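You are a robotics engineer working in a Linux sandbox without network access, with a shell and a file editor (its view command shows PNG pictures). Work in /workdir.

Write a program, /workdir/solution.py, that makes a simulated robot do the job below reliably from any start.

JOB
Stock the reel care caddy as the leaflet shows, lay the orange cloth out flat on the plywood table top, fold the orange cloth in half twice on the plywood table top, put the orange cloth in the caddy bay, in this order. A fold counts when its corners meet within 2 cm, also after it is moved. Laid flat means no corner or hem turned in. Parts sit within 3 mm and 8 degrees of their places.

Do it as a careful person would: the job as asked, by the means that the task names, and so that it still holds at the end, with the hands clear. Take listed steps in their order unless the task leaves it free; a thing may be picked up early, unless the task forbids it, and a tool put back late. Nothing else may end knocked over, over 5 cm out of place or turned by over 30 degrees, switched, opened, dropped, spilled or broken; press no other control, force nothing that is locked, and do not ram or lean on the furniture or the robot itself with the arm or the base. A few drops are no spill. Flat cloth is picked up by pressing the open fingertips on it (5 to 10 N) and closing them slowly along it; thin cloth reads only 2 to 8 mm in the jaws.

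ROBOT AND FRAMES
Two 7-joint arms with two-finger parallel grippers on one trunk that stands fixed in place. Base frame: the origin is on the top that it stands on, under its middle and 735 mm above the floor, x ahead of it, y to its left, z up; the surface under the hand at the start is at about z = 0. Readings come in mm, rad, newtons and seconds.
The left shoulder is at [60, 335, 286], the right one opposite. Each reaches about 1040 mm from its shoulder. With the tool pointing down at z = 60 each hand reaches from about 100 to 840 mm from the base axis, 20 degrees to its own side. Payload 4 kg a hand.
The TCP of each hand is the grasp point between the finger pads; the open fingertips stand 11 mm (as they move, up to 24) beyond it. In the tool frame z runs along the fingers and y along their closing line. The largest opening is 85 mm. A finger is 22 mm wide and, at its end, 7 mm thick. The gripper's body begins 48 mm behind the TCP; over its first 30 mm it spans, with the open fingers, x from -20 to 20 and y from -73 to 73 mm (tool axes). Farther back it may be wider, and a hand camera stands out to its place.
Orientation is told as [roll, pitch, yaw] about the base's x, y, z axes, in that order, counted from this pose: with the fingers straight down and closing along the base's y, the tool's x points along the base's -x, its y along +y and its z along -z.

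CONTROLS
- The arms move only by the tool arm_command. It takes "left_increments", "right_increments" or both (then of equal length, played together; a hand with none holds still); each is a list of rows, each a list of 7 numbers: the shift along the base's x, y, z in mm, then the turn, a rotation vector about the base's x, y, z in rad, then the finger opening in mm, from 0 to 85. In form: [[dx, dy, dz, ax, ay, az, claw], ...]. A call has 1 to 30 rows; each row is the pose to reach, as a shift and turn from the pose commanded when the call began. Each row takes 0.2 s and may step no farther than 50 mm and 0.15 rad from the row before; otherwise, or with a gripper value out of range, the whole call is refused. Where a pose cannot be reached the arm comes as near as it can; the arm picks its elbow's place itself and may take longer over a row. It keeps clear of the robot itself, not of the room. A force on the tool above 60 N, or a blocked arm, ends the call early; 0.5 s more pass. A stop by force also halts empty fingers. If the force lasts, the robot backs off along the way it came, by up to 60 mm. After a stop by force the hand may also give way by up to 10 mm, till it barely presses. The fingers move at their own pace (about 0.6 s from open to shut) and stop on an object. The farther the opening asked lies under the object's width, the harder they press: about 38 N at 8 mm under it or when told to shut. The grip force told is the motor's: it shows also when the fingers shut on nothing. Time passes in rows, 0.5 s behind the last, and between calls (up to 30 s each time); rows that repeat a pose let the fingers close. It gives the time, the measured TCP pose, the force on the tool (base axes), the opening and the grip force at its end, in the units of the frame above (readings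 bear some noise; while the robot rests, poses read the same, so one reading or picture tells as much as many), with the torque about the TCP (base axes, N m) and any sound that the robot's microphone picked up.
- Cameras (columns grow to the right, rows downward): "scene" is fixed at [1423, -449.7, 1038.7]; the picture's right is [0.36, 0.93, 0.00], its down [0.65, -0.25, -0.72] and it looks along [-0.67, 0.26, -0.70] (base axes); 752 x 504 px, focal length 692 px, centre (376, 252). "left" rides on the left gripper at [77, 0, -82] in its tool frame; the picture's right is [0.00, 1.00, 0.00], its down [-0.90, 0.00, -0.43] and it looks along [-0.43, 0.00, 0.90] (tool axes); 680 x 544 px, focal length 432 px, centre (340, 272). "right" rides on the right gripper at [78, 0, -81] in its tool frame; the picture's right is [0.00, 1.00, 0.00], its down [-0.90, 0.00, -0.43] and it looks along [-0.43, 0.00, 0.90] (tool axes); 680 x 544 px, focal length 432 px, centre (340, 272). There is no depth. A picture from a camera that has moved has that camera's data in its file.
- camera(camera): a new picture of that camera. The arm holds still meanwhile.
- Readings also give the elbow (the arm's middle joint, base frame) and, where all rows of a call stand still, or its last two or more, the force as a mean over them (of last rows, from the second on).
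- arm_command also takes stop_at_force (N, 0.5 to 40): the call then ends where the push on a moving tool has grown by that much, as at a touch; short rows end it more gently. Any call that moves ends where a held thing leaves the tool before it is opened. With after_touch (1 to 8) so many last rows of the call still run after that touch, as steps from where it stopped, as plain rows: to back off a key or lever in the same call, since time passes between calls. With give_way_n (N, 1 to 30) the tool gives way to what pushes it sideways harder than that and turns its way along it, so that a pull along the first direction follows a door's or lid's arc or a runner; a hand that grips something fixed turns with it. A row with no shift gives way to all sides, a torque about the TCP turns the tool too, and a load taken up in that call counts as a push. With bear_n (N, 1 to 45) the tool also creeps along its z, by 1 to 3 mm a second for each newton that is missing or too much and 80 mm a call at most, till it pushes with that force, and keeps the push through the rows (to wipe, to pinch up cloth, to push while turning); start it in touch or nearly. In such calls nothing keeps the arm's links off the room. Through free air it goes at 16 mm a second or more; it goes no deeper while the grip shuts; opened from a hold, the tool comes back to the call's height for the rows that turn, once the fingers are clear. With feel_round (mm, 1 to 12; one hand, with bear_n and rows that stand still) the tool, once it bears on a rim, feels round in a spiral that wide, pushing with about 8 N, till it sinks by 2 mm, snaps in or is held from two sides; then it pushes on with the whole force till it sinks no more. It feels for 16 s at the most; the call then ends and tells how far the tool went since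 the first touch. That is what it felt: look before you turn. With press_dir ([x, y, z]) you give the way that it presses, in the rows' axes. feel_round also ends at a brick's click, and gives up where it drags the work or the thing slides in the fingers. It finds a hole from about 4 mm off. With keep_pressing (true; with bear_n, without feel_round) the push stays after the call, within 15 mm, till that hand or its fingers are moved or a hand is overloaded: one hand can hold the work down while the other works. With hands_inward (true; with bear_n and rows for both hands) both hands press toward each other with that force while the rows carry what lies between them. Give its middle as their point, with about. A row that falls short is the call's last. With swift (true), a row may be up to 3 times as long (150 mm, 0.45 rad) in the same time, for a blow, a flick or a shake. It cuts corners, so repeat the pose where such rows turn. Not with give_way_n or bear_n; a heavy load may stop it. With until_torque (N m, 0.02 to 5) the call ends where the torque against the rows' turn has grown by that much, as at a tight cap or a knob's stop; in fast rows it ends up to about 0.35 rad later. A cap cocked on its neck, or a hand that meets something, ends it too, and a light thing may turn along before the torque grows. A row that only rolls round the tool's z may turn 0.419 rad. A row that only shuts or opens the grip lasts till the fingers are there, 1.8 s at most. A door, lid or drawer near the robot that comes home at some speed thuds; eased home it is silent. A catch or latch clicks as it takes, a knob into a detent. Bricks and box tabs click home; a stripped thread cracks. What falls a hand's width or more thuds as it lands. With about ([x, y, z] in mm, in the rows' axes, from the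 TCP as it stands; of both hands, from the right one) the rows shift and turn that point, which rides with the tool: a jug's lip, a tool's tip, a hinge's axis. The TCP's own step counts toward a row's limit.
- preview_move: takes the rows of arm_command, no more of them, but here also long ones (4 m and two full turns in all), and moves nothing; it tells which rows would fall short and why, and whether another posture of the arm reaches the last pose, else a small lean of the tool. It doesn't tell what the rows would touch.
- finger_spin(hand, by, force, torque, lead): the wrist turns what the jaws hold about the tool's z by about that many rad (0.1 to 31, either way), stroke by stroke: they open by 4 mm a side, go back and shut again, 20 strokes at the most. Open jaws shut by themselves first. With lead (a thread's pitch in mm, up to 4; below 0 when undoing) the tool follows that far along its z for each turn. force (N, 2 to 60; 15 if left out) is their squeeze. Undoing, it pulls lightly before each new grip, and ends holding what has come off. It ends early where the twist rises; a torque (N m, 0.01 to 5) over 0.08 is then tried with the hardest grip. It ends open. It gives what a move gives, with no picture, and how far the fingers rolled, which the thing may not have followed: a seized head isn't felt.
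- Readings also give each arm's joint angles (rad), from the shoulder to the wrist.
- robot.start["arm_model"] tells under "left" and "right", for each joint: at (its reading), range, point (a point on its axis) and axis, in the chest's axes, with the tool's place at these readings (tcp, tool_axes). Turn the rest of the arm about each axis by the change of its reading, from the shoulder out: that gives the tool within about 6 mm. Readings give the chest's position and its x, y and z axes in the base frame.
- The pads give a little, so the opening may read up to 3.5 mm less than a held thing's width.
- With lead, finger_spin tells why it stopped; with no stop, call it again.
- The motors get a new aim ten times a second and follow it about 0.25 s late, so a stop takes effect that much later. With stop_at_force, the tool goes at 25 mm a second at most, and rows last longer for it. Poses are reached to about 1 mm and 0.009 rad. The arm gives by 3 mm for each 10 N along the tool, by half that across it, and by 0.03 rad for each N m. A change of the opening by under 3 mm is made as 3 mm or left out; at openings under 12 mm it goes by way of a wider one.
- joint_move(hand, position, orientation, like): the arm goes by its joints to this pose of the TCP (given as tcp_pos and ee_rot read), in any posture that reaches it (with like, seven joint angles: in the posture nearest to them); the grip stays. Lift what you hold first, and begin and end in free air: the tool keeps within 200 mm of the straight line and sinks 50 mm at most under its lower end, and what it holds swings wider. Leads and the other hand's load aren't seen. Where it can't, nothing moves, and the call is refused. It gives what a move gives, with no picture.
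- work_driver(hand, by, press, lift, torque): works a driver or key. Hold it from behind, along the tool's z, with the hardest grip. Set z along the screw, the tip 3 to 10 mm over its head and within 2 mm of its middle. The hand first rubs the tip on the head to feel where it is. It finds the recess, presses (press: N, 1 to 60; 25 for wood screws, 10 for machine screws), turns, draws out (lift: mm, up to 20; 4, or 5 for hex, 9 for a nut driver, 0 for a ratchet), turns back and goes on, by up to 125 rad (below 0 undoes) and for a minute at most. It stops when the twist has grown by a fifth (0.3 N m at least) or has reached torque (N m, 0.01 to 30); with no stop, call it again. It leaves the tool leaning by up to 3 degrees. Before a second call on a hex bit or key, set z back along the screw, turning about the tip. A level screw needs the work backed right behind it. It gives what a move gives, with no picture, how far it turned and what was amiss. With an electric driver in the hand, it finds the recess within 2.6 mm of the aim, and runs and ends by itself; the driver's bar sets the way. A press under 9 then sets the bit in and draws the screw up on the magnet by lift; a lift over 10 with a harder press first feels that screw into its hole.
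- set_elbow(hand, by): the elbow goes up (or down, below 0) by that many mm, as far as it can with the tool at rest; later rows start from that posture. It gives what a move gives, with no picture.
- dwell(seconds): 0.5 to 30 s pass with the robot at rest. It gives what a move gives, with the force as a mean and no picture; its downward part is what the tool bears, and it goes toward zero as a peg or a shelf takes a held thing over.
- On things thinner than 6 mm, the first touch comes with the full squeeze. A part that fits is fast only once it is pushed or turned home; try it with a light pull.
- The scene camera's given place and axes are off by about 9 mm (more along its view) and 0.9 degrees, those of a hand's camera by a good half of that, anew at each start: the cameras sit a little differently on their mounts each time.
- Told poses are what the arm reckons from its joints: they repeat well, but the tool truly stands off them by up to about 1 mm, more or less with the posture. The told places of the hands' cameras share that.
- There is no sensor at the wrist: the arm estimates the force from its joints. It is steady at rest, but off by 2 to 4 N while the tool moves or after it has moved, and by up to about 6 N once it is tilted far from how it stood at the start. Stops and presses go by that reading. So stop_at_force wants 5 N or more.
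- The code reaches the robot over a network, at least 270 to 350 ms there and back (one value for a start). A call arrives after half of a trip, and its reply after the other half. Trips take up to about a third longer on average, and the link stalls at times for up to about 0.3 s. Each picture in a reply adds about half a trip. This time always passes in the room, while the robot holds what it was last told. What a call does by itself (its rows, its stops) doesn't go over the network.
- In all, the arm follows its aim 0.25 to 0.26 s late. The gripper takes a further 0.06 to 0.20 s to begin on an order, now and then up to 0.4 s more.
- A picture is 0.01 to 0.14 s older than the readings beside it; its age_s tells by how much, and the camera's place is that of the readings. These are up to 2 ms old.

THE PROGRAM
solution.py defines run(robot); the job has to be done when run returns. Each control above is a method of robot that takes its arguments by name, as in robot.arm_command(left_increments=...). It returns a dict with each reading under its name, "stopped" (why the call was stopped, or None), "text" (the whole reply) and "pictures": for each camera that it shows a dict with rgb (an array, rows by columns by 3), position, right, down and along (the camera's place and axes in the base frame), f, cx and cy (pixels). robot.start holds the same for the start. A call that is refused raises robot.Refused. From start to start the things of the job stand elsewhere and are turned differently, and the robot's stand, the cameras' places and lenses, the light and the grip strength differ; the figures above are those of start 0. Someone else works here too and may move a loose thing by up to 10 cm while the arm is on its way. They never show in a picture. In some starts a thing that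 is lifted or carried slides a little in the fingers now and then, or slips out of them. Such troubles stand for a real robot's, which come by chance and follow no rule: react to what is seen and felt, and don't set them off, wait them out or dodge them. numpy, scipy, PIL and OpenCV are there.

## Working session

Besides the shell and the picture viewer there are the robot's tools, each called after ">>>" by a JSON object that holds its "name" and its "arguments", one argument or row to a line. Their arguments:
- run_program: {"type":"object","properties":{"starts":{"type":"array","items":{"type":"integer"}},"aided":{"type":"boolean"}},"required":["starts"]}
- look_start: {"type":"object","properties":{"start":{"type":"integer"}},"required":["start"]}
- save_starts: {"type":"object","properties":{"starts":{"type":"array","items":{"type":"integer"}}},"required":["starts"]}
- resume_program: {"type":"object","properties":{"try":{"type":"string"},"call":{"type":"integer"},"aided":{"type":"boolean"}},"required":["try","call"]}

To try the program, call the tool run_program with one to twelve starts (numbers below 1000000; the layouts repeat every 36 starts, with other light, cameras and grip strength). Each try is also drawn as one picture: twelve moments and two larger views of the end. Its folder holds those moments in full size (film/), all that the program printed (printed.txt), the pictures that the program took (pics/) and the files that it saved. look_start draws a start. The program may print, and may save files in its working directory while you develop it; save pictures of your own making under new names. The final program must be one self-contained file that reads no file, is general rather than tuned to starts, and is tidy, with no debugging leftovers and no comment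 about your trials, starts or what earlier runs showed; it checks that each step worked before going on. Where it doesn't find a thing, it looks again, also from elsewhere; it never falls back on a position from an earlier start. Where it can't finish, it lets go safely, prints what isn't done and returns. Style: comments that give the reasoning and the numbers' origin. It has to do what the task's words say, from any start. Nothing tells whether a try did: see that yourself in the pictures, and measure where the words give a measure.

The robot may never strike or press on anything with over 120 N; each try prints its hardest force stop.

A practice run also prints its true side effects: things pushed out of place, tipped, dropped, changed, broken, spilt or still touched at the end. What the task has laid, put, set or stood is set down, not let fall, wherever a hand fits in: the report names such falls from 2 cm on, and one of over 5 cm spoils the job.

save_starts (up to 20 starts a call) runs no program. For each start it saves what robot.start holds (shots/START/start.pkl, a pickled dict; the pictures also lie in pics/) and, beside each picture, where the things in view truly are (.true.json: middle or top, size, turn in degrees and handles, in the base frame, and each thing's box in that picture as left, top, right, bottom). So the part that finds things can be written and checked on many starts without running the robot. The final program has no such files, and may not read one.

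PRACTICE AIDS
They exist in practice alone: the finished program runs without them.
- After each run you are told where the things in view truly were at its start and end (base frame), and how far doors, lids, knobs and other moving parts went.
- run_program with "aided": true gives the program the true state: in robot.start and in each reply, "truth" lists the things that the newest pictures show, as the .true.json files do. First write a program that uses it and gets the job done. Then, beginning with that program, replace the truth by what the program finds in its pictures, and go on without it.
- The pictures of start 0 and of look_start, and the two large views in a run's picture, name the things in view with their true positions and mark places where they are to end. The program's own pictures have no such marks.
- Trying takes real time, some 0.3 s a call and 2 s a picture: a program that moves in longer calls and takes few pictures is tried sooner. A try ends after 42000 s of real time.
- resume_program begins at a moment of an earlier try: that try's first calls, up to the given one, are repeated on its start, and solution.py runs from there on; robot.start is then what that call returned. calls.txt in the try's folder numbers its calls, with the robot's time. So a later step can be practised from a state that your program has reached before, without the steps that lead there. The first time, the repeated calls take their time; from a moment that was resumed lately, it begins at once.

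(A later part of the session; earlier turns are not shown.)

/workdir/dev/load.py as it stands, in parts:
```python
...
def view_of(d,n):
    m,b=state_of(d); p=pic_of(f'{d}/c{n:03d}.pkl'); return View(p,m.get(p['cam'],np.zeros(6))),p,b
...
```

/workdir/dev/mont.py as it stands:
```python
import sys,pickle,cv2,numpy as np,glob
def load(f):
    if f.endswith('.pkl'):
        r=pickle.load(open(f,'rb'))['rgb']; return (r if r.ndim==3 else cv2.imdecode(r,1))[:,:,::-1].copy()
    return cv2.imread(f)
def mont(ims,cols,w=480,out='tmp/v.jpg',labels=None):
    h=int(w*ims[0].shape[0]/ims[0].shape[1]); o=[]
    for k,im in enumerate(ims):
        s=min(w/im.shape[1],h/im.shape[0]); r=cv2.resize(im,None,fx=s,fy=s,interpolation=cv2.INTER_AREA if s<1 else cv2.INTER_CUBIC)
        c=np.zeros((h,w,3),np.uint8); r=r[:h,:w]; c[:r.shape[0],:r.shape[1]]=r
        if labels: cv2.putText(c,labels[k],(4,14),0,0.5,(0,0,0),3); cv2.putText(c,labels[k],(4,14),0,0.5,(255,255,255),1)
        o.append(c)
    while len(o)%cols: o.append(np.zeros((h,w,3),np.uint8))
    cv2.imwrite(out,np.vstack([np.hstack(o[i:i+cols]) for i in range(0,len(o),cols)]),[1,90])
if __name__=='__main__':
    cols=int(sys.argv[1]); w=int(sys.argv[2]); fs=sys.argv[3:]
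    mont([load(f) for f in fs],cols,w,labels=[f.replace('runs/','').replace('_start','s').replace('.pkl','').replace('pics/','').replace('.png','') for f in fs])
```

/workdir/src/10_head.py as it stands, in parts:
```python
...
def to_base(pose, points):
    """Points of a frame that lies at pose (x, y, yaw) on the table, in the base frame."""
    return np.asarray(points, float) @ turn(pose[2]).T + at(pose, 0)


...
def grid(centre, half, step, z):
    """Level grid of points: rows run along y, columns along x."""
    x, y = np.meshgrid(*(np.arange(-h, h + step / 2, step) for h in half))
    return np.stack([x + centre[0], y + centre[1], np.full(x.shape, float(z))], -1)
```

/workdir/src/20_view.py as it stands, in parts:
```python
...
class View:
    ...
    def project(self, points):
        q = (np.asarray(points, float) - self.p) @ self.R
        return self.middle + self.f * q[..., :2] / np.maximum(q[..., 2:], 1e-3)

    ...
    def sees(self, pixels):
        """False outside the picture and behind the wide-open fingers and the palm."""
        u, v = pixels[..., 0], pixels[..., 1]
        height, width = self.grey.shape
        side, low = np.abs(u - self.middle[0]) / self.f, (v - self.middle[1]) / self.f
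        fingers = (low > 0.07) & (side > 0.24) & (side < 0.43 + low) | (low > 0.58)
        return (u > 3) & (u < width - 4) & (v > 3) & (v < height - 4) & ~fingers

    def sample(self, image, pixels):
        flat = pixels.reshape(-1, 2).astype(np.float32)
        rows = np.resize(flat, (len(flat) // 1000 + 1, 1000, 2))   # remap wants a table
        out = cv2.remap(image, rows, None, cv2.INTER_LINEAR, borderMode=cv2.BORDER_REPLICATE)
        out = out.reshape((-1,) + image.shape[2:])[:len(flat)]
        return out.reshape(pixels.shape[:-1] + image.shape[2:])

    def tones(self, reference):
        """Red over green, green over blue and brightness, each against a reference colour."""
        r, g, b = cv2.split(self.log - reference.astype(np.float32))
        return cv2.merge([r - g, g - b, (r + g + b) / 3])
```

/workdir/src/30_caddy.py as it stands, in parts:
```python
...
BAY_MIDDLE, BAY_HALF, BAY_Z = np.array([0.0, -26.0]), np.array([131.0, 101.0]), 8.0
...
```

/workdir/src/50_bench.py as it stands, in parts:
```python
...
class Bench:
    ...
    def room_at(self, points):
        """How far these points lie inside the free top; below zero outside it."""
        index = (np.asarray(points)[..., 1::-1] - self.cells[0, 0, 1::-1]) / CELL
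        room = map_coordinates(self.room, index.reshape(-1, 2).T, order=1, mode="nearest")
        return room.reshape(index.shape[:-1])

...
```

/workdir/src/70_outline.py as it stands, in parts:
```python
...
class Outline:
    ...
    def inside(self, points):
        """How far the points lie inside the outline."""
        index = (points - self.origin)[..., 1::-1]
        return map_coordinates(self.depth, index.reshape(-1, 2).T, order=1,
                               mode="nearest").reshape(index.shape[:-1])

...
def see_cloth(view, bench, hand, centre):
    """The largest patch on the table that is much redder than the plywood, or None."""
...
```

```bash
cd /workdir && cat src/60_stock.py
```

```text
# ---------------------------------------------------------------------------- stocking

SURE = 0.33             # likeness: a container in plain view gives over 0.4, other things under 0.3
GRIP_HEIGHT = 48.0      # TCP over the foot: the fingertips clear the rack, the palm the caps
HOVER = 80.0            # over the grip: the fingertips pass over all caps

Grip = namedtuple("Grip", "merit room pose")


def hole_of(part, caddy, z=HOLE_Z):
    return to_base(caddy, (HOLE_U[part.hole], HOLE_V, z))


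def in_its_hole(view, maps, part, caddy):
    """Whether the picture shows the container upright and fully down in its own hole."""
    rim = hole_of(part, caddy, RACK_Z)
    down = sharpen(view, maps, sunk(part, RACK_Z - HOLE_Z), rim, UP)
    on_top = sharpen(view, maps, part, rim, UP)
    return down.score > max(0.28, on_top.score) and dist(down.foot, rim) < 3.5


def finger_balls(pose):
    """The two fingers and their links as centres and radii."""
    balls = np.array([[0, side * (pose[6] / 2 + out), z, r] for side in (-1, 1) for out, z, r in
                      ((4, 14, 8), (5, 0, 10), (8, -15, 12), (20, -35, 17))])
    return pose[:3] + balls[:, :3] @ axes_of(pose).T, balls[:, 3]


def in_tool(pose, sighting):
    """The sighting in the tool frame, once the pads have centred the container between them."""
    R = axes_of(pose)
    return Sighting((sighting.foot - pose[:3]) @ R * [1, 0, 1],
                    unit(sighting.axis @ R * [1, 0, 1]), sighting.score)


def upright(held, foot, facing, opening):
    """The pose that has the held container upright with its foot there."""
    pose = pose_at(foot, facing, toward(facing) * np.arctan2(held.axis[0], -held.axis[2]), opening)
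    return changed(pose, by=-axes_of(pose) @ held.foot)


class Stocking:
    """Stands the containers in their holes, one after the other."""

    def __init__(self, rig, bench):
        self.rig, self.bench = rig, bench
        self.seen = {}        # by hole: the last sighting of each container that is still out
        self.seated = set()
        self.refuted = []     # (hole, foot) of sightings that a close look didn't bear out

    def hand_for(self, *points):
        """The arm on the bay's side works clear of the leaflet; it is taken if it reaches."""
        def strain(hand):
            spans = [dist(p[:2], SHOULDER[hand][:2]) for p in points]
            behind = from_base(self.bench.frame(), SHOULDER[hand])[1] > 0
            return max(0, max(spans) - 690, SHORTEST - min(spans)) + behind

        return min(HANDS, key=strain)

    def look(self, hand):
        view = self.rig.look(hand)
        return view, paint_maps(view, self.bench.white[hand])

    def missing(self):
        return [part for part in PARTS if part.hole not in self.seated | set(self.seen)]

    def known(self):
        return {hole: Sighting(hole_of(PARTS[hole], self.bench.frame()), UP, 1.0)
                for hole in self.seated} | self.seen

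    def gap(self, part, centres, radii):
        """How far these balls keep off the other containers, each taken as a chain of balls."""
        balls = [[0, 0, -1000, 0]]
        for hole, (foot, axis, _) in self.known().items():
            r, height = PARTS[hole].radius, height_of(PARTS[hole])
            if hole != part.hole:
                balls += [[*(foot + axis * s), r] for s in np.linspace(r / 2, height - r / 2, 9)]
        balls = np.array(balls)
        return (np.linalg.norm(centres[:, None] - balls[:, :3], axis=2)
                - balls[:, 3] - radii[:, None]).min()

    def spot_all(self, hand, centre):
        """Note where one new picture shows the containers that are missing."""
        view, maps = self.look(hand)
        self.bench.follow_caddy(hand, view)
        caddy = self.bench.caddy[hand]
        rests = places(caddy, centre, 200, 3.0)
        rests = rests[np.where(rests[:, 2] > 0, True, self.bench.room_at(rests) > 10)]
        for hole, sighting in self.known().items():
            blank_out(view, maps, PARTS[hole], sighting)
        # The black and the white one come last: the others' caps and labels look like them.
        for part in sorted(self.missing(), key=lambda p: p.bands[0][2] in ("black", "white")):
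            here = rests
            for foot in (foot for hole, foot in self.refuted if hole == part.hole):
                here = here[np.linalg.norm(here - foot, axis=1) > 25]
            sighting = find_standing(view, maps, part, here)
            if sighting.score < 0.45:
                if in_its_hole(view, maps, part, caddy):
                    self.seated.add(part.hole)
                    continue
                sighting = max(sighting, find_lying(view, maps, part, here), key=lambda s: s.score)
            if sighting.score > SURE:
                self.seen[part.hole] = sighting
                blank_out(view, maps, part, sighting)

    def search(self):
        """Look at the bay from several sides, then round the caddy, till all containers show."""
        self.seen = {}
        for u, v in ((0, -26), (0, 90), (0, -230), (240, 0), (-240, 0)):
            spot = to_base(self.bench.frame(), (u, v, 0))
            hand = self.hand_for(spot)
            park(self.rig, self.bench, other(hand))
            for turned in (-1.1, 1.1, 0, -1.9, 1.9):
                # From 70 mm beyond the spot the camera looks back at it and sees things' sides.
                beyond = 70 * toward(heading(outward(hand, spot)) + turned)
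                pose = above(hand, at(spot + beyond, 290), turned)
                if can_take(hand, pose) and self.bench.clearance(hand, pose) > 20:
                    travel(self.rig, self.bench, hand, pose)
                    self.spot_all(hand, spot)
                if not self.missing():
                    return
        self.refuted = []

    def top_grips(self, hand, part, foot):
        """Grips from above; closing across the rack's line is best, as so it goes in the hole."""
        along = self.bench.caddy[hand][2]
        for angle in np.radians(np.arange(-90, 91, 15)):
            pose = reaching(hand, pose_at(foot + UP * GRIP_HEIGHT, along + angle,
                                          opening=2 * part.radius + 23))
            if can_take(hand, pose):
                room = min(self.gap(part, *finger_balls(pose)),
                           self.bench.clearance(hand, pose) + 10, 6)
                yield Grip(room - abs(angle), room, pose)

    def side_grips(self, hand, part, sighting):
        """Grips across a fallen container, with the fingers leaning toward its foot."""
        caddy, (foot, axis, _) = self.bench.caddy[hand], sighting
        along, body = unit(at(axis, 0)), [z for z, r, _ in part.bands if r == part.radius][-1]
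        across = np.cross(UP, along)
        for lean, back, s, aside in itertools.product(
                np.radians([45, 35, 25, 15]), (0, np.pi), (min(body - 10, 42), 26), (0, -7, 7)):
            point = foot + axis * s
            pose = pose_at(point + across * aside, heading(along) + back, -along * lean,
                           2 * part.radius + 21)
            pose[:3] -= 10 * axes_of(pose)[:, 2]
            # The shut fingertips stay 2 mm off whatever lies under them.
            tips = [point + across * (aside + side * (part.radius + out))
                    for side in (-1, 1) for out in (12, 18)]
            lowest = floor_under(caddy, np.array(tips)).max() + 2
            raised = max(0, lowest + tip_drop(changed(pose, opening=2 * part.radius)) - pose[2])
            pose[2] += raised
            if can_take(hand, pose) and lowest < point[2] + part.radius / 3:
                balls = [np.concatenate(pair) for pair in
                         zip(finger_balls(pose), (b[1:] for b in arm_balls(hand, pose)))]
                room = min(self.gap(part, *balls), self.bench.clearance(hand, pose) + 22, 8)
                yield Grip(room + 4 * lean - 0.2 * raised - 0.1 * abs(aside) + 0.05 * s, room, pose)

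    def best_grip(self, hand, part, sighting):
        grips = (self.top_grips(hand, part, sighting.foot) if sighting.axis[2] == 1
                 else self.side_grips(hand, part, sighting))
        return max(grips, key=lambda grip: grip.merit, default=Grip(-np.inf, -np.inf, None))

    def close_on(self, hand, part):
        rig, width = self.rig, 2 * part.radius
        # 5 mm under its width presses with about 20 N: enough, and no harm to a thin tube.
        rig.go(hand, *(changed(rig.pose(hand), opening=width + d) for d in (5, -5)))
        return self.holds(hand, part)

    def holds(self, hand, part):
        return (self.rig.read[hand + "_grip_force"] > 8
                and abs(self.rig.width(hand) - 2 * part.radius) < 4)

    def let_go(self, hand, part):
        rig = self.rig
        here = changed(rig.pose(hand), opening=max(rig.opening[hand], 2 * part.radius + 13))
        rig.go(hand, here)
        back = here[:3] - axes_of(here)[:, 2] * HOVER   # out along the fingers
        rig.go(hand, reaching(hand, pose_at(back, here[3], here[4:6], here[6])))

    def look_at_grip(self, hand, part, held):
        view, maps = self.look(hand)
        return view, find_in_grip(view, maps, part, self.rig.pose(hand), held)

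    def stand_at(self, hand, part, held, foot, facing):
        """Carry what is held over the caps to that place, set it down upright and let go."""
        rig, opening = self.rig, self.rig.opening[hand]
        high = upright(held, at(foot, TALLEST + 25), facing, opening)
        rig.go(hand, changed(rig.pose(hand), z=max(high[2], 190)), high, step=25)
        if self.holds(hand, part):
            held = self.look_at_grip(hand, part, held)[1]
            rig.go(hand, upright(held, foot + 20 * UP, facing, opening), step=25)
            rig.feel_down(hand, upright(held, foot - 6 * UP, facing, opening), 6)
        self.let_go(hand, part)

    def take(self, hand, part):
        """Grip the standing container; gives its sighting in the tool frame, or None."""
        rig, foot = self.rig, self.seen[part.hole].foot
        grip = self.best_grip(hand, part, self.seen[part.hole]).pose
        # Someone may move it at any time: look from above, and again from between the fingers.
        # From 20 mm aside the camera sees enough of even the squat jar's side.
        hover = changed(grip, opening=WIDE, by=UP * HOVER + 20 * toward(grip[3]))
        travel(rig, self.bench, hand, reaching(hand, hover))
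        sighting = find_standing(*self.look(hand), part, places(self.bench.caddy[hand], foot, 21, 2))
        if sighting.score < SURE:
            self.refuted.append((part.hole, foot))
            return None
        self.seen[part.hole], grip = sighting, changed(grip, by=sighting.foot - foot)
        rig.go(hand, reaching(hand, changed(grip, by=UP * HOVER)))
        if rig.feel_down(hand, grip, 8):
            sighting = sharpen(*self.look(hand), part, sighting.foot, UP)
            # The palm hides the cap now, so the likeness is lower.
            if sighting.score > 0.2 and self.close_on(hand, part):
                return in_tool(rig.pose(hand), sighting)
        self.let_go(hand, part)
        return None

    def low_way(self, part, start):
        """A way for the foot, just over the rack, between the others to its hole; or None."""
        caddy = self.bench.frame()
        across = toward(caddy[2] + np.pi / 2) * (part.radius + 4)
        outline = np.array([UP * 10, UP * 30, UP * 45 + across, UP * 45 - across])
        radii = np.array([part.radius, part.radius, 13, 13])

        def room(way):
            points = np.concatenate([np.linspace(a, b, 16) for a, b in zip(way, way[1:])])
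            return self.gap(part, (points[:, None] + outline).reshape(-1, 3), np.tile(radii, 48))

        # Over to a lane that runs along the rack, down that lane, and square to the hole.
        end = HOLE_U[part.hole]
        ways = [np.vstack([start, to_base(caddy, [[u, v, z], [end, v, z], [end, HOLE_V, z]])])
                for u, v, z in grid((0, 20), (130, 70), 10, start[2]).reshape(-1, 3)]
        best = max(ways, key=lambda way: min(room(way), 8) - 0.01 * sum(map(dist, way, way[1:])))
        return best if room(best) > 3 else None

    def carry(self, hand, part, held):
        """Bring the container over its hole, the foot 14 mm over the rim."""
        rig, caddy, grip = self.rig, self.bench.caddy[hand], self.rig.pose(hand)
        start, end, way = self.seen[part.hole].foot, hole_of(part, caddy, RACK_Z + 14), None
        # Carried low it has little way to fall; otherwise it goes over all the caps.
        if abs(wrap(caddy[2] - grip[3])) < 0.1 and not self.missing() and start[2] == BAY_Z:
            way = self.low_way(part, at(start, end[2]))
        if way is not None:
            rig.go(hand, *(upright(held, p, caddy[2], grip[6]) for p in way), stop_at_force=10)
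        if way is None or dist(rig.pose(hand)[:3], upright(held, end, caddy[2], 0)[:3]) > 5:
            high = upright(held, at(end, max(TALLEST, start[2]) + 22), caddy[2], grip[6])
            if self.holds(hand, part):
                rig.go(hand, changed(rig.pose(hand), z=high[2]), high,
                       upright(held, end + 10 * UP, caddy[2], grip[6]), step=25)

    def insert(self, hand, part, held):
        """Lower the container into its hole and let go; gives None then, else how it is held."""
        rig, opening = self.rig, self.rig.opening[hand]
        for attempt in range(3):
            if not self.holds(hand, part):
                break
            # It may have slid on the way, and the caddy stands loose: look at both.
            view, held = self.look_at_grip(hand, part, held)
            if not self.bench.check_caddy(hand, view):
                break
            caddy = self.bench.caddy[hand]
            over, down = (upright(held, hole_of(part, caddy, z), caddy[2], opening)
                          for z in (RACK_Z + 5, HOLE_Z - 8))
            rig.go(hand, changed(over, z=max(over[2], rig.pose(hand)[2])))
            rig.go(hand, over, down, stop_at_force=6)
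            if attempt and rig.pose(hand)[2] > down[2] + 14 and self.holds(hand, part):
                rig.go(hand, rig.pose(hand), bear_n=8, feel_round=3)
                rig.go(hand, changed(rig.pose(hand), z=down[2]), stop_at_force=6)
            if rig.pose(hand)[2] < down[2] + 14:   # on the rim it would be 28 mm short
                self.let_go(hand, part)
                return None
            rig.go(hand, changed(rig.pose(hand), z=over[2] + 8))
        return held

    def seat(self, hand, part):
        rig, bench, held = self.rig, self.bench, self.take(hand, part)
        if held is None:
            return
        self.refuted, facing = [], rig.pose(hand)[3]
        self.carry(hand, part, held)
        held = self.insert(hand, part, held)
        if held is None:
            rig.go(hand, changed(rig.pose(hand), opening=WIDE, by=15 * toward(bench.caddy[hand][2])))
            view, maps = self.look(hand)
            if bench.check_caddy(hand, view) and in_its_hole(view, maps, part, bench.caddy[hand]):
                self.seated.add(part.hole)
        elif self.holds(hand, part):
            self.stand_at(hand, part, held, self.seen[part.hole].foot, facing)   # to start afresh
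        else:
            self.let_go(hand, part)

    def stand_up(self, hand, part):
        """Pick up a fallen container, turn it upright and stand it on the free table top."""
        rig, bench, sighting, looks = self.rig, self.bench, self.seen[part.hole], []
        middle = sighting.foot + sighting.axis * height_of(part) / 2
        for turned in (-1.2, 1.2):
            beyond = 10 * toward(heading(outward(hand, middle)) + turned)
            travel(rig, bench, hand, above(hand, at(middle + beyond, 150), turned))
            looks.append(self.look(hand))
        sighting = fit_freely(looks, part, sighting)
        grip = self.best_grip(hand, part, sighting).pose
        if sighting.score < 0.28 or grip is None:
            self.refuted.append((part.hole, self.seen[part.hole].foot))
            return
        travel(rig, bench, hand, reaching(hand, changed(grip, z=TALLEST + 50)))
        if not rig.feel_down(hand, grip, 7):
            rig.go(hand, changed(rig.pose(hand), by=3 * UP))
        if not self.close_on(hand, part):
            self.let_go(hand, part)
            return
        self.refuted, grip, options = [], rig.pose(hand), []
        held = in_tool(grip, sighting)
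        for foot, facing in itertools.product(places(bench.frame(), bench.frame(), 280, 40),
                                              np.radians(np.arange(0, 360, 30))):
            if (bench.room_at(foot) > 60 and 350 < dist(foot[:2], SHOULDER[hand][:2]) < 660
                    and abs(from_base(bench.frame(), foot)[0]) < 220):   # short of the cloth
                pose = upright(held, foot, facing, grip[6])
                if all(can_take(hand, changed(pose, by=UP * up)) for up in (0, 140)):
                    room = min(bench.clearance(hand, pose, TALLEST),
                               self.gap(part, *arm_balls(hand, pose)), 30)
                    options.append((room - 0.02 * dist(foot, middle)
                                    - 3 * abs(wrap(facing - grip[3])), foot, facing))
        if options:
            self.stand_at(hand, part, held, *max(options, key=lambda option: option[0])[1:])
        else:
            self.let_go(hand, part)

    def stock(self):
        """Go on till all containers stand in their holes."""
        for _ in range(4 * len(PARTS)):
            if self.missing():
                self.search()
            jobs = [(self.hand_for(sighting.foot, hole_of(PARTS[hole], self.bench.frame())),
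                     PARTS[hole], sighting) for hole, sighting in sorted(self.seen.items())]
            # In the leaflet's order, except that one which is hemmed in waits for the others.
            rooms = [min(self.best_grip(*job).room, 0) for job in jobs]
            if not jobs or max(rooms) < -15:
                break
            hand, part, sighting = jobs[np.argmax(rooms)]
            park(self.rig, self.bench, other(hand))
            (self.seat if sighting.axis[2] == 1 else self.stand_up)(hand, part)
            del self.seen[part.hole]
        left = [part.name for part in PARTS if part.hole not in self.seated]
        if left:
            raise Trouble("not in the caddy's holes: " + ", ".join(left))
```

```bash
cd /workdir && cat dev/hook.py dev/x1.py dev/x2.py && sed -n 1,80p dev/lab.py && cat dev/lg.sh dev/res.sh
```

```text
# ======================= dev harness
import sys, os, time, pickle, traceback
np.set_printoptions(precision=2, suppress=True, linewidth=200)
class _Proxy:
    def __init__(s, robot):
        s.r, s.start, s.Refused, s.n, s.np, s.t0 = robot, robot.start, robot.Refused, 0, 0, time.time(); s.truth = {}
        s.keep(robot.start)
    def keep(s, rep):
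        for t in rep.get('truth') or []: s.truth[t['name']] = t
    def __getattr__(s, name):
        f = getattr(s.r, name)
        def call(**kw):
            s.n += 1
            try: rep = f(**kw)
            except s.Refused as e:
                print('  #REFUSED', name, e); s.n -= 1; raise
            s.keep(rep)
            if name == 'camera':
                cam = kw['camera']; s.last = rep['pictures'][cam]; pic = dict(s.last); s.np += 1
                pic['truth'] = rep.get('truth'); pic['cam'] = cam; pic['read'] = {k: v for k, v in rep.items() if k not in ('pictures', 'truth')}
                pic['rgb'] = cv2.imencode('.jpg', np.ascontiguousarray(pic['rgb']), [1, 97, cv2.IMWRITE_JPEG_SAMPLING_FACTOR, 0x111111])[1]
                pickle.dump(pic, open('c%03d.pkl' % s.n, 'wb')); print('  #%d picture %s' % (s.n, cam))
            elif name != 'preview_move':
                hands = [h for h in HANDS if h + '_increments' in kw or kw.get('hand') == h] or []
                opts = {k: v for k, v in kw.items() if 'increments' not in k and k not in ('hand', 'position', 'orientation', 'like')}
                o = '  #%d %.0fs/%.0fr %s %s' % (s.n, rep.get('clock', 0), time.time() - s.t0, name if name != 'arm_command' else '', opts or '')
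                for h in hands:
                    o += ' | %s %s F%s w%.1f g%.0f q3,5,6,7 %s ez%d' % (h[0], np.round(rep[h + '_tcp_pos'], 1), np.round(rep[h + '_force']).astype(int), rep[h + '_gripper_width'], rep[h + '_grip_force'], np.round(np.array(rep[h + '_joint angles'])[[2, 4, 5, 6]], 1), rep[h + '_elbow'][2])
                if rep.get('stopped'): o += ' STOP: ' + rep['stopped'][:110]
                for l in rep.get('text', '').split('\n'):
                    if any(w in l.lower() for w in ('sound', 'heard', 'thud', 'short', 'felt', 'note')): o += ' TXT: ' + l[:160]
                print(o)
            return rep
        return call
_run = run
def run(robot):
    global PROXY
    out = sys.stdout; sys.stdout = open('log.txt', 'w', buffering=1); PROXY = _Proxy(robot)
    try: (dev_run if 'dev_run' in globals() else _run)(PROXY)
    except Exception:
        traceback.print_exc(file=sys.stdout); print(traceback.format_exc()[-300:], file=out)
    sys.stdout = out
def save_state(rig, bench, name='state.pkl'):
    pickle.dump(dict(mount=rig.mount, bench=vars(bench)), open(name, 'wb'))
def load_state(rig, path):
    d = pickle.load(open(path, 'rb')); rig.mount = d['mount']; bench = Bench(); vars(bench).update(d['bench']); return bench
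_survey = survey
def survey(rig):
    bench = _survey(rig); save_state(rig, bench)
    print('survey', bench.caddy, bench.leaflet, rig.mount)
    return bench
def _show(x):
    if isinstance(x, Sighting): return 'S(%s %s %.2f)' % (np.round(x.foot, 1), np.round(x.axis, 2), x.score)
    if isinstance(x, Part): return x.name
    if isinstance(x, (float, np.floating)): return '%.2f' % x
    if isinstance(x, (tuple, list)): return '(' + ', '.join(map(_show, x[:6])) + ')'
    if isinstance(x, np.ndarray): return str(np.round(x, 2)) if x.size < 13 else 'arr'
    if isinstance(x, (str, int, bool, np.bool_, type(None))): return str(x)
    return '.'
def trace(owner, name, args=True):
    f = owner[name] if isinstance(owner, dict) else getattr(owner, name)
    def g(*a, **k):
        t = time.process_time(); r = f(*a, **k)
        print('%s(%s) -> %s [%.1fs]' % (name, ', '.join(x for x in map(_show, a) if x not in ('.', 'arr')) if args else '', _show(r), time.process_time() - t)); return r
    owner.__setitem__(name, g) if isinstance(owner, dict) else setattr(owner, name, g)
for _n in ('find_in_grip', 'fit_freely', 'find_standing', 'find_lying', 'in_its_hole'): trace(globals(), _n)
for _n in ('take', 'insert', 'stand_at'): trace(Stocking, _n)
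_fr = fit_rack
def fit_rack(view, pose, free_height=False):
    r = _fr(view, pose, free_height); print('fit_rack %.2f' % r[0], np.round((r[1] - pose) * [1, 1, 100], 2)); return r
def dev_run(robot):
    """stock, but first topple a container on purpose to practise the recovery"""
    start = int(os.getcwd().split('start')[-1]); rng = np.random.default_rng(start)
    rig = Rig(robot); bench = survey(rig); st = Stocking(rig, bench)
    victim = PARTS[start % 7]; carry = st.carry; done = []
    def sabotage(hand, part, held):
        if part is victim and not done:
            done.append(1); p = rig.pose(hand); a = rng.uniform(0, 2 * np.pi); q = changed(p, z=170)
            if start % 3:
                q2 = pose_at(to_base(bench.frame(), (rng.uniform(-70, 70), rng.uniform(-60, 0), 150)), p[3], toward(a) * 0.6, p[6])
                rig.go(hand, q, reaching(hand, q2)); rig.go(hand, changed(rig.pose(hand), opening=85)); rig.wait(2)
                rig.look(hand); print('DROPPED', robot.truth.get(part.name)); return
            rig.go(hand, changed(p, by=6 * toward(p[3]) + 2 * UP), changed(p, by=UP * 14 * 1.0))
            q = rig.pose(hand); q[4:6] += 0.25 * toward(p[3])[:2]; rig.go(hand, q)
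            rig.go(hand, changed(q, by=-20 * UP), stop_at_force=16); print('SWUNG')
        carry(hand, part, held)
    st.carry = sabotage
    st.stock()
    for hand in HANDS: park(rig, bench, hand)
def truth_cloth(tag, ol=None):
    t = PROXY.truth.get('orange cloth'); o = np.array(t['own_corners'])
    print('TRUTH', tag, 'open', t['lies_open'], 'top', t.get('top_z'), o.astype(int).tolist(), 'sides', np.linalg.norm(o - np.roll(o, 1, 0), axis=1).round(), 'diag', round(dist(o[0], o[2])), round(dist(o[1], o[3])))
    if ol is not None:
        print('SEEN area %.2f' % (ol.area / SIDE ** 2), [(c.point[:2].round().astype(int).tolist(), round(float(c.score), 2), int(np.linalg.norm(o[:, :2] - c.point[:2], axis=1).min())) for c in ol.corners() if c.score > 0.1], 'quad', np.linalg.norm(ol.quad() - np.roll(ol.quad(), 1, 0), axis=1).round(1), ol.lies_as(SIDE, SIDE)[1:])
    return t, o
def spy(cls, name, before=(), after=()):
    f = getattr(cls, name)
    def g(self, *a, **k):
        for c in before: print('SPY before', name, c); PROXY.camera(camera=c)
        r = f(self, *a, **k)
        for c in after: print('SPY after', name, c); PROXY.camera(camera=c)
        return r
    setattr(cls, name, g)
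spy(Folding, 'lay', before=('scene',), after=('scene', 'left', 'right'))
def quick_start(robot, run='009'):
    start = int(os.getcwd().split('start')[-1]); rig = Rig(robot); bench = load_state(rig, f'/workdir/runs/{run}_start{start}/state.pkl'); save_state(rig, bench)
    rig.move({hand: [changed(rig.pose(hand), z=450)] for hand in HANDS})
    for hand in HANDS: rig.unwind(hand)
    return start, rig, bench
def dev_run(robot):
    start, rig, bench = quick_start(robot); k = [0, 1, 2, 3, 4, 5, 6, 7, 15, 24, 31, 33].index(start)
    VARIANT.update(release=('plain', 'wipe')[k % 2], fold_release=('plain', 'lean')[k // 2 % 2]); print(VARIANT)
    F = Folding(rig, bench)
    for n in range(5):
        ol = F.look(); t, o = truth_cloth('look%d' % n, ol)
        if np.linalg.norm(o - np.roll(o, 1, 0), axis=1).min() > 290 and ol.area > 0.92 * SIDE ** 2: break
        if n == 4: return
        F.spread_once(ol)
    F.fold(ol, lambda q: fold_cost(bench, q)); ol = F.look(); truth_cloth('fold1', ol)
    F.fold(ol, lambda q: 0); ol = F.look(); truth_cloth('fold2', ol)
# ======================= lab helpers (aided, resumed)
def lab_start(robot, run='009'):
    start = int(os.getcwd().split('start')[-1]); rig = Rig(robot); bench = load_state(rig, f'/workdir/runs/{run}_start{start}/state.pkl'); save_state(rig, bench)
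    rig.wait(0.5)
    for h in HANDS: rig.opening[h] = 0.0 if rig.width(h) < 9 else float(min(85, round(rig.width(h))))
    return rig, bench
def truth(tag, cam='scene'):
    PROXY.camera(camera=cam); t = PROXY.truth.get('orange cloth'); o = np.array(t['own_corners'])
    print('TRUTH' if cam != 'scene' else 'truth', tag, 'open', t['lies_open'], 'top', t.get('top_z'), o.astype(int).tolist(), 'sides', np.linalg.norm(o - np.roll(o, 1, 0), axis=1).round(), 'diag', round(dist(o[0], o[2])), round(dist(o[1], o[3])))
    return o
def lab_pose(hand, point, closing, opening, lean=None):
    best = None
    for facing in (closing - np.pi / 2, closing + np.pi / 2):
        twist = wrap(facing - heading(outward(hand, point)))
        for l in ([lean] if lean is not None else np.radians([0, 8, -8, 16, -16, 24, -24, 32, -32, 40, -40])):
            pose = tips_at(at(point, 1), facing, toward(facing) * l if lean is None else l, opening); pose[2] = 1 + tip_drop(pose)
            c = 3 * np.sum(np.square(l)) + 0.03 * twist ** 2 + 100 * (not can_take(hand, pose))
            if best is None or c < best[0]: best = c, pose
    return best[1]
def lab_pinch(rig, bench, hand, pose, force=7, shift=np.zeros(3), steps=6, settle=5):
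    if dist(rig.pose(hand)[:2], pose[:2]) > 250: travel(rig, bench, hand, reaching(hand, changed(pose, by=70 * UP)))
    else: rig.go(hand, changed(rig.pose(hand), z=max(rig.pose(hand)[2], 70)), reaching(hand, changed(pose, by=45 * UP)))
    rig.go(hand, changed(pose, by=15 * UP), changed(pose, by=3 * UP), step=12)
    here = rig.pose(hand)
    rig.go(hand, *[here] * settle, *(changed(here, opening=pose[6] * (1 - k), by=shift * k) for k in list(np.linspace(0, 1, steps + 1)[1:]) + [1, 1]), bear_n=force, press_dir=[0, 0, -1])
    w0 = rig.width(hand); rig.go(hand, changed(rig.pose(hand), by=8 * UP))
    print('PINCH', hand, 'opening', pose[6], 'force', force, 'w', w0, rig.width(hand))
def lab_unpinch(rig, hand, opening, shift=np.zeros(3), force=5):
    here = rig.pose(hand)
    rig.go(hand, *[here] * 4, *(changed(here, opening=opening * k, by=shift * k) for k in (0.2, 0.4, 0.6, 0.8, 1, 1)), bear_n=force, press_dir=[0, 0, -1])
    rig.go(hand, changed(rig.pose(hand), by=40 * UP))
def lab_lay(rig, bench, hand, end, trail, length, turn_by=0.0, lean=0.0, rel=30, floor=0.0):
    hold = Hold({hand: rig.pose(hand)}); F = Folding(rig, bench)
    F.carry(hold, [(at(hold.middle, z), hold.heading) for z in (40, length / 2, length + 25)])
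    way = [p + floor * UP for p in laying(Lane(at(end, 0), 0, trail), length)]; h0 = hold.heading; m0 = hold.middle
    F.carry(hold, [(m0 + (way[0] - m0) * t, h0 + turn_by * t) for t in np.linspace(0, 1, 6)[1:]]); rig.wait(1.0); truth('hang'); print('w', rig.width(hand))
    F.carry(hold, [(p, hold.heading, trail * lean * (k > 1)) for k, p in enumerate(way)], step=16); truth('laid', hand)
    F.release([hand], rel, -12 * trail)
def lab_look(rig, bench, hand, spot, tag):
    travel(rig, bench, hand, overlook(hand, spot, 420)); o = truth(tag, hand)
    print('spread of corners', max(dist(a, b) for a in o for b in o)); return o, see_cloth(View(PROXY.last, rig.mount[hand]), bench, hand, spot)
def lab_pair(p, q, closing, opening, apart):
    """poses for both hands at p (left) and q (right), leaning apart"""
    d = unit(at(q - p, 0)); poses = {}
    for hand, point, s in (('left', p, 1), ('right', q, -1)):
        best = None
        for facing in (closing - np.pi / 2, closing + np.pi / 2):
            tw = abs(wrap(facing - heading(outward(hand, point))))
            if best is None or tw < best[0]: best = tw, facing
        pose = tips_at(at(point, 1), best[1], d * s * apart, opening); pose[2] = 1 + tip_drop(pose); poses[hand] = pose
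    return poses
def lab_lay2(rig, bench, end, trail, length, turn_by=0.0, lean=0.0, rel=30, floor=0.0, poses=None):
    hold = Hold(poses or {h: rig.pose(h) for h in HANDS}); F = Folding(rig, bench)
    F.carry(hold, [(at(hold.middle, z), hold.heading) for z in (40, length / 2, length + 25)])
    way = [p + floor * UP for p in laying(Lane(at(end, 0), 0, trail), length)]; h0 = hold.heading; m0 = hold.middle
    F.carry(hold, [(m0 + (way[0] - m0) * t, h0 + turn_by * t) for t in np.linspace(0, 1, 6)[1:]]); rig.wait(1.0); truth('hang'); print('w', rig.width('left'), rig.width('right'))
    F.carry(hold, [(p, hold.heading, trail * lean * (k > 1)) for k, p in enumerate(way)], step=16); truth('laid', 'right')
    F.release(HANDS, rel, -12 * trail)
def lab_touch(rig, bench, poses):
    for hand, pose in poses.items():
        if dist(rig.pose(hand)[:2], pose[:2]) > 150: travel(rig, bench, hand, reaching(hand, changed(pose, by=70 * UP)))
    rig.move({h: [changed(p, by=45 * UP), changed(p, by=18 * UP)] for h, p in poses.items()})
    rig.move({h: [changed(p, by=3 * UP)] for h, p in poses.items()}, 8)
def lab_pinch2(rig, bench, poses, force=8):
    lab_touch(rig, bench, poses)
    rig.move({h: [rig.pose(h)] * 5 + [changed(rig.pose(h), opening=p[6] * k) for k in (0.85, 0.7, 0.55, 0.4, 0.25, 0, 0, 0)] for h, p in poses.items()}, bear_n=force, press_dir=[0, 0, -1])
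    w = [rig.width(h) for h in poses]; rig.move({h: [changed(rig.pose(h), by=10 * UP)] for h in poses}); print('PINCH', w, [rig.width(h) for h in poses])
def lab_wipe(rig, hands, opening, force=5, shift=np.zeros(3)):
    ways = {}
    for h in hands:
        here = rig.pose(h); ways[h] = [here] * 4
        for k in list(np.linspace(0, 1, 9)[1:]) + [1, 1]:
            p = changed(here, opening=opening * k, by=shift * k); ways[h].append(changed(p, by=UP * (tip_drop(p) - tip_drop(here))))
    rig.move(ways, bear_n=force, press_dir=[0, 0, -1])
    rig.move({h: [reaching(h, changed(rig.pose(h), by=z * UP)) for z in (20, 90)] for h in hands}, 25)
def lab_hang_lay(rig, bench, poses, end, trail, length, drag, low=8, back=0, turn_by=0.0):
    hold = Hold(poses); F = Folding(rig, bench); end = at(end, 0)
    F.carry(hold, [(at(hold.middle, z), hold.heading) for z in (40, length / 2, length + 25)])
    way = [end + trail * (b - back) + UP * u for b, u in ((length + drag + 15, length + 20), (length + drag / 2 - 15, length - 30), (drag / 2 + 25, 40), (15, low + 4), (0, low))]
    if back: way.append(end + 3 * UP)
#!/bin/bash
# lg.sh run_dir : compact log
sed 's/q3,5,6,7 \[[^]]*\] ez[0-9]*//g; s/, .press_dir.: \[0, 0, -1\]//' /workdir/runs/$1/log.txt | cut -c1-${2:-200}
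#!/bin/bash
# res.sh nruns [cols w first]: summary and montage of the newest runs
cd /workdir; files=""
for d in $(ls runs | tail -${1:-1}); do echo "== $d"; dev/lg.sh $d | grep -E "truth|TRUTH|PINCH|^w|STOP|Error|spread|TXT|File|NOTE" | sed 's/ sides.*//' ; files="$files $(ls runs/$d/c*.pkl | tail -n +${4:-2})"; done
python3 dev/crop.py ${2:-5} ${3:-330} $files
```

```bash
cd /workdir && sed -n 1,30p src/30_caddy.py && cat dev/load.py && ls runs | tr '\n' ' ' && ls runs/010_start3 | head -50 | tr '\n' ' ' && grep -n "def floor_under" -A14 src/40_parts.py
```

```text
# --------------------------------------------------------------------------- the caddy

# The caddy's build, measured on calibrated pictures of it.
CADDY_HALF = np.array([139.0, 135.0])
BAY_MIDDLE, BAY_HALF, BAY_Z = np.array([0.0, -26.0]), np.array([131.0, 101.0]), 8.0
RACK_V, RACK_HALF_WIDTH, RACK_Z = 105.0, 30.0, 28.0
HOLE_U = np.array([-107.0, -59.0, -15.5, 24.0, 59.5, 91.0, 119.0])
HOLE_D = np.array([39.0, 34.0, 30.0, 26.0, 22.0, 18.0, 15.0])
HOLE_V, HOLE_Z = 108.0, 8.0
LABEL_V, LABEL_HALF = 82.0, np.array([12.75, 4.8])


def rack_edges():
    """Points on the holes' rims and the labels' borders, with normals from dark to light."""
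    ring = np.array([toward(a)[:2] for a in np.arange(24) * np.pi / 12])
    points, normals = [], []
    for u, d in zip(HOLE_U, HOLE_D):
        points += list([u, HOLE_V] + ring * d / 2)
        normals += list(ring)
        for s in (-1, 1):
            points += [[u + 4.5 * k, LABEL_V + s * LABEL_HALF[1]] for k in range(-2, 3)]
            points += [[u + s * LABEL_HALF[0], LABEL_V + 2.5 * k] for k in (-1, 1)]
            normals += [[0, -s]] * 5 + [[-s, 0]] * 2
    return np.array([at(p, RACK_Z) for p in points]), np.array([at(n, 0) for n in normals])


RACK_POINTS, RACK_NORMALS = rack_edges()


def find_rack(view, centre, half, angles):
import glob,pickle,time,os,sys
for f in sorted(glob.glob('/workdir/src/[1-8]*.py')): exec(compile(open(f).read(),f,'exec'))
np.set_printoptions(precision=2,suppress=True,linewidth=190)
def pic_of(path):
    p=pickle.load(open(path,'rb'))
    if p['rgb'].ndim<3: p['rgb']=cv2.imdecode(p['rgb'],1)
    return p
def state_of(d):
    s=pickle.load(open(d+'/state.pkl','rb')); b=Bench(); vars(b).update(s['bench']); return s['mount'],b
def view_of(d,n):
    m,b=state_of(d); p=pic_of(f'{d}/c{n:03d}.pkl'); return View(p,m.get(p['cam'],np.zeros(6))),p,b
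sys.path.insert(0,'/workdir/dev')
from mont import mont
002_start1 004_start0 005_start0 005_start2 005_start29 005_start8 006_start10 006_start13 006_start17 006_start2 006_start22 006_start29 006_start30 006_start7 007_start1 007_start3 007_start31 007_start34 007_start5 008_start0 008_start1 008_start10 008_start13 008_start15 008_start2 008_start24 008_start3 008_start31 008_start33 008_start5 008_start7 009_start0 009_start1 009_start15 009_start2 009_start24 009_start3 009_start31 009_start33 009_start4 009_start5 009_start6 009_start7 010_start0 010_start1 010_start15 010_start2 010_start24 010_start3 010_start31 010_start33 010_start4 010_start5 010_start6 010_start7 011_start24 012_start0 013_start24 014_start24 015_start24 016_start24 017_start24 018_start24 019_start24 020_start24 021_start24 022_start24 023_start24 024_start24 025_start24 026_start24 027_start24 028_start3 c005.pkl c023.pkl c028.pkl c029.pkl c030.pkl c036.pkl c038.pkl c056.pkl c061.pkl c062.pkl c063.pkl c069.pkl c071.pkl c088.pkl c093.pkl c094.pkl c095.pkl c101.pkl c122.pkl c127.pkl c128.pkl c129.pkl c135.pkl c137.pkl c150.pkl c155.pkl c156.pkl c157.pkl c162.pkl c184.pkl c187.pkl c190.pkl c193.pkl c196.pkl c199.pkl c202.pkl c205.pkl c208.pkl calls.txt film film.png log.txt pics printed.txt solution.py state.pkl 193:def floor_under(caddy, points):
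194-    """Height of what a thing rests on there: the table, the bay's floor, or rack and walls."""
195-    local = from_base(caddy, points)[..., :2]
196-    floor = np.where((np.abs(local) < CADDY_HALF).all(-1), RACK_Z, 0.0)
197-    return np.where((np.abs(local - BAY_MIDDLE) < BAY_HALF).all(-1), BAY_Z, floor)
198-
199-
200-def places(caddy, centre, half, step):
201-    """A grid of resting places round the centre."""
202-    points = grid(centre, (half, half), step, 0).reshape(-1, 3)
203-    points[:, 2] = floor_under(caddy, points)
204-    return points
205-
206-
207-def near_paint(view, maps, part, points):
```

```bash
cd /workdir && cat > dev/t22.py <<'E'
exec(open('/workdir/dev/load.py').read())
ims=[]
for s in (0,1,2,3,4,5,6,7,15,24,31,33):
    d=f'runs/010_start{s}'; got=0
    for f in sorted(glob.glob(d+'/c*.pkl')):
        n=int(f[-7:-4]); v,p,b=view_of(d,n)
        if p['cam']=='scene': continue
        h=p['cam']; bay=to_base(b.caddy[h],grid(BAY_MIDDLE,BAY_HALF-15,2,8)); px=v.project(bay); ok=v.sees(px)
        t=[x for x in p['truth'] or [] if x['name']=='orange cloth']
        if ok.mean()<0.6 or not t: continue
        ol=see_cloth(v,b,h,np.array(t[0]['own_corners']).mean(0))
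        if ol is None: continue
        T=v.tones(b.white[h]); c=grid(ol.centre,(150,150),2,2); c=c[ol.inside(c)>6]
        tb=grid(ol.centre,(350,350),4,0); tb=tb[(ol.inside(tb)<-20)&(b.room_at(tb)>20)&v.sees(v.project(tb))]
        q=lambda x: np.percentile(x,[10,50,90],axis=0).T.round(2).tolist()
        print(s,n,h,'bay',q(v.sample(T,px)[ok]),'\n        cloth',q(v.sample(T,v.project(c))),'\n        table',q(v.sample(T,v.project(tb))))
        ims.append(v.rgb); break
cv2.imwrite('tmp/v.jpg',np.vstack([np.hstack([cv2.resize(i,(453,362)) for i in ims[k:k+3]]) for k in (0,3)])[...,::-1])
E
python3 dev/t22.py
```

```text
0 34 right bay [[-0.03, 0.3, 0.38], [-0.04, 0.3, 0.42], [-1.31, -1.12, -0.81]] 
        cloth [[0.34, 0.4, 0.51], [0.49, 0.65, 0.74], [-1.1, -0.74, -0.56]] 
        table [[0.05, 0.09, 0.12], [0.14, 0.19, 0.28], [-0.44, -0.28, -0.18]]
4 146 right bay [[-0.06, 0.31, 0.37], [-0.03, 0.32, 0.4], [-1.15, -0.9, -0.58]] 
        cloth [[0.33, 0.36, 0.42], [0.58, 0.61, 0.66], [-0.64, -0.45, -0.37]] 
        table [[0.07, 0.1, 0.11], [0.16, 0.19, 0.27], [-0.34, -0.18, -0.06]]
5 101 right bay [[-0.02, 0.32, 0.41], [-0.02, 0.31, 0.42], [-1.39, -1.21, -0.93]] 
        cloth [[0.35, 0.41, 0.5], [0.53, 0.64, 0.7], [-1.08, -0.79, -0.6]] 
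        table [[0.07, 0.1, 0.12], [0.15, 0.2, 0.27], [-0.48, -0.35, -0.25]]
7 90 right bay [[-0.03, 0.32, 0.38], [-0.06, 0.35, 0.44], [-1.35, -1.12, -0.86]] 
        cloth [[0.33, 0.35, 0.4], [0.59, 0.62, 0.65], [-0.8, -0.67, -0.61]] 
        table [[0.07, 0.1, 0.12], [0.17, 0.22, 0.28], [-0.54, -0.42, -0.31]]
24 38 right bay [[-0.03, 0.26, 0.34], [-0.02, 0.28, 0.43], [-1.13, -0.89, -0.62]] 
        cloth [[0.32, 0.35, 0.42], [0.49, 0.64, 0.69], [-0.79, -0.57, -0.48]] 
        table [[0.04, 0.07, 0.12], [0.16, 0.21, 0.28], [-0.33, -0.2, -0.11]]
31 90 right bay [[-0.01, 0.34, 0.42], [-0.02, 0.32, 0.44], [-1.51, -1.23, -0.89]] 
        cloth [[0.38, 0.43, 0.5], [0.6, 0.71, 0.76], [-0.93, -0.7, -0.57]] 
        table [[0.09, 0.12, 0.14], [0.18, 0.24, 0.33], [-0.49, -0.31, -0.19]]
```

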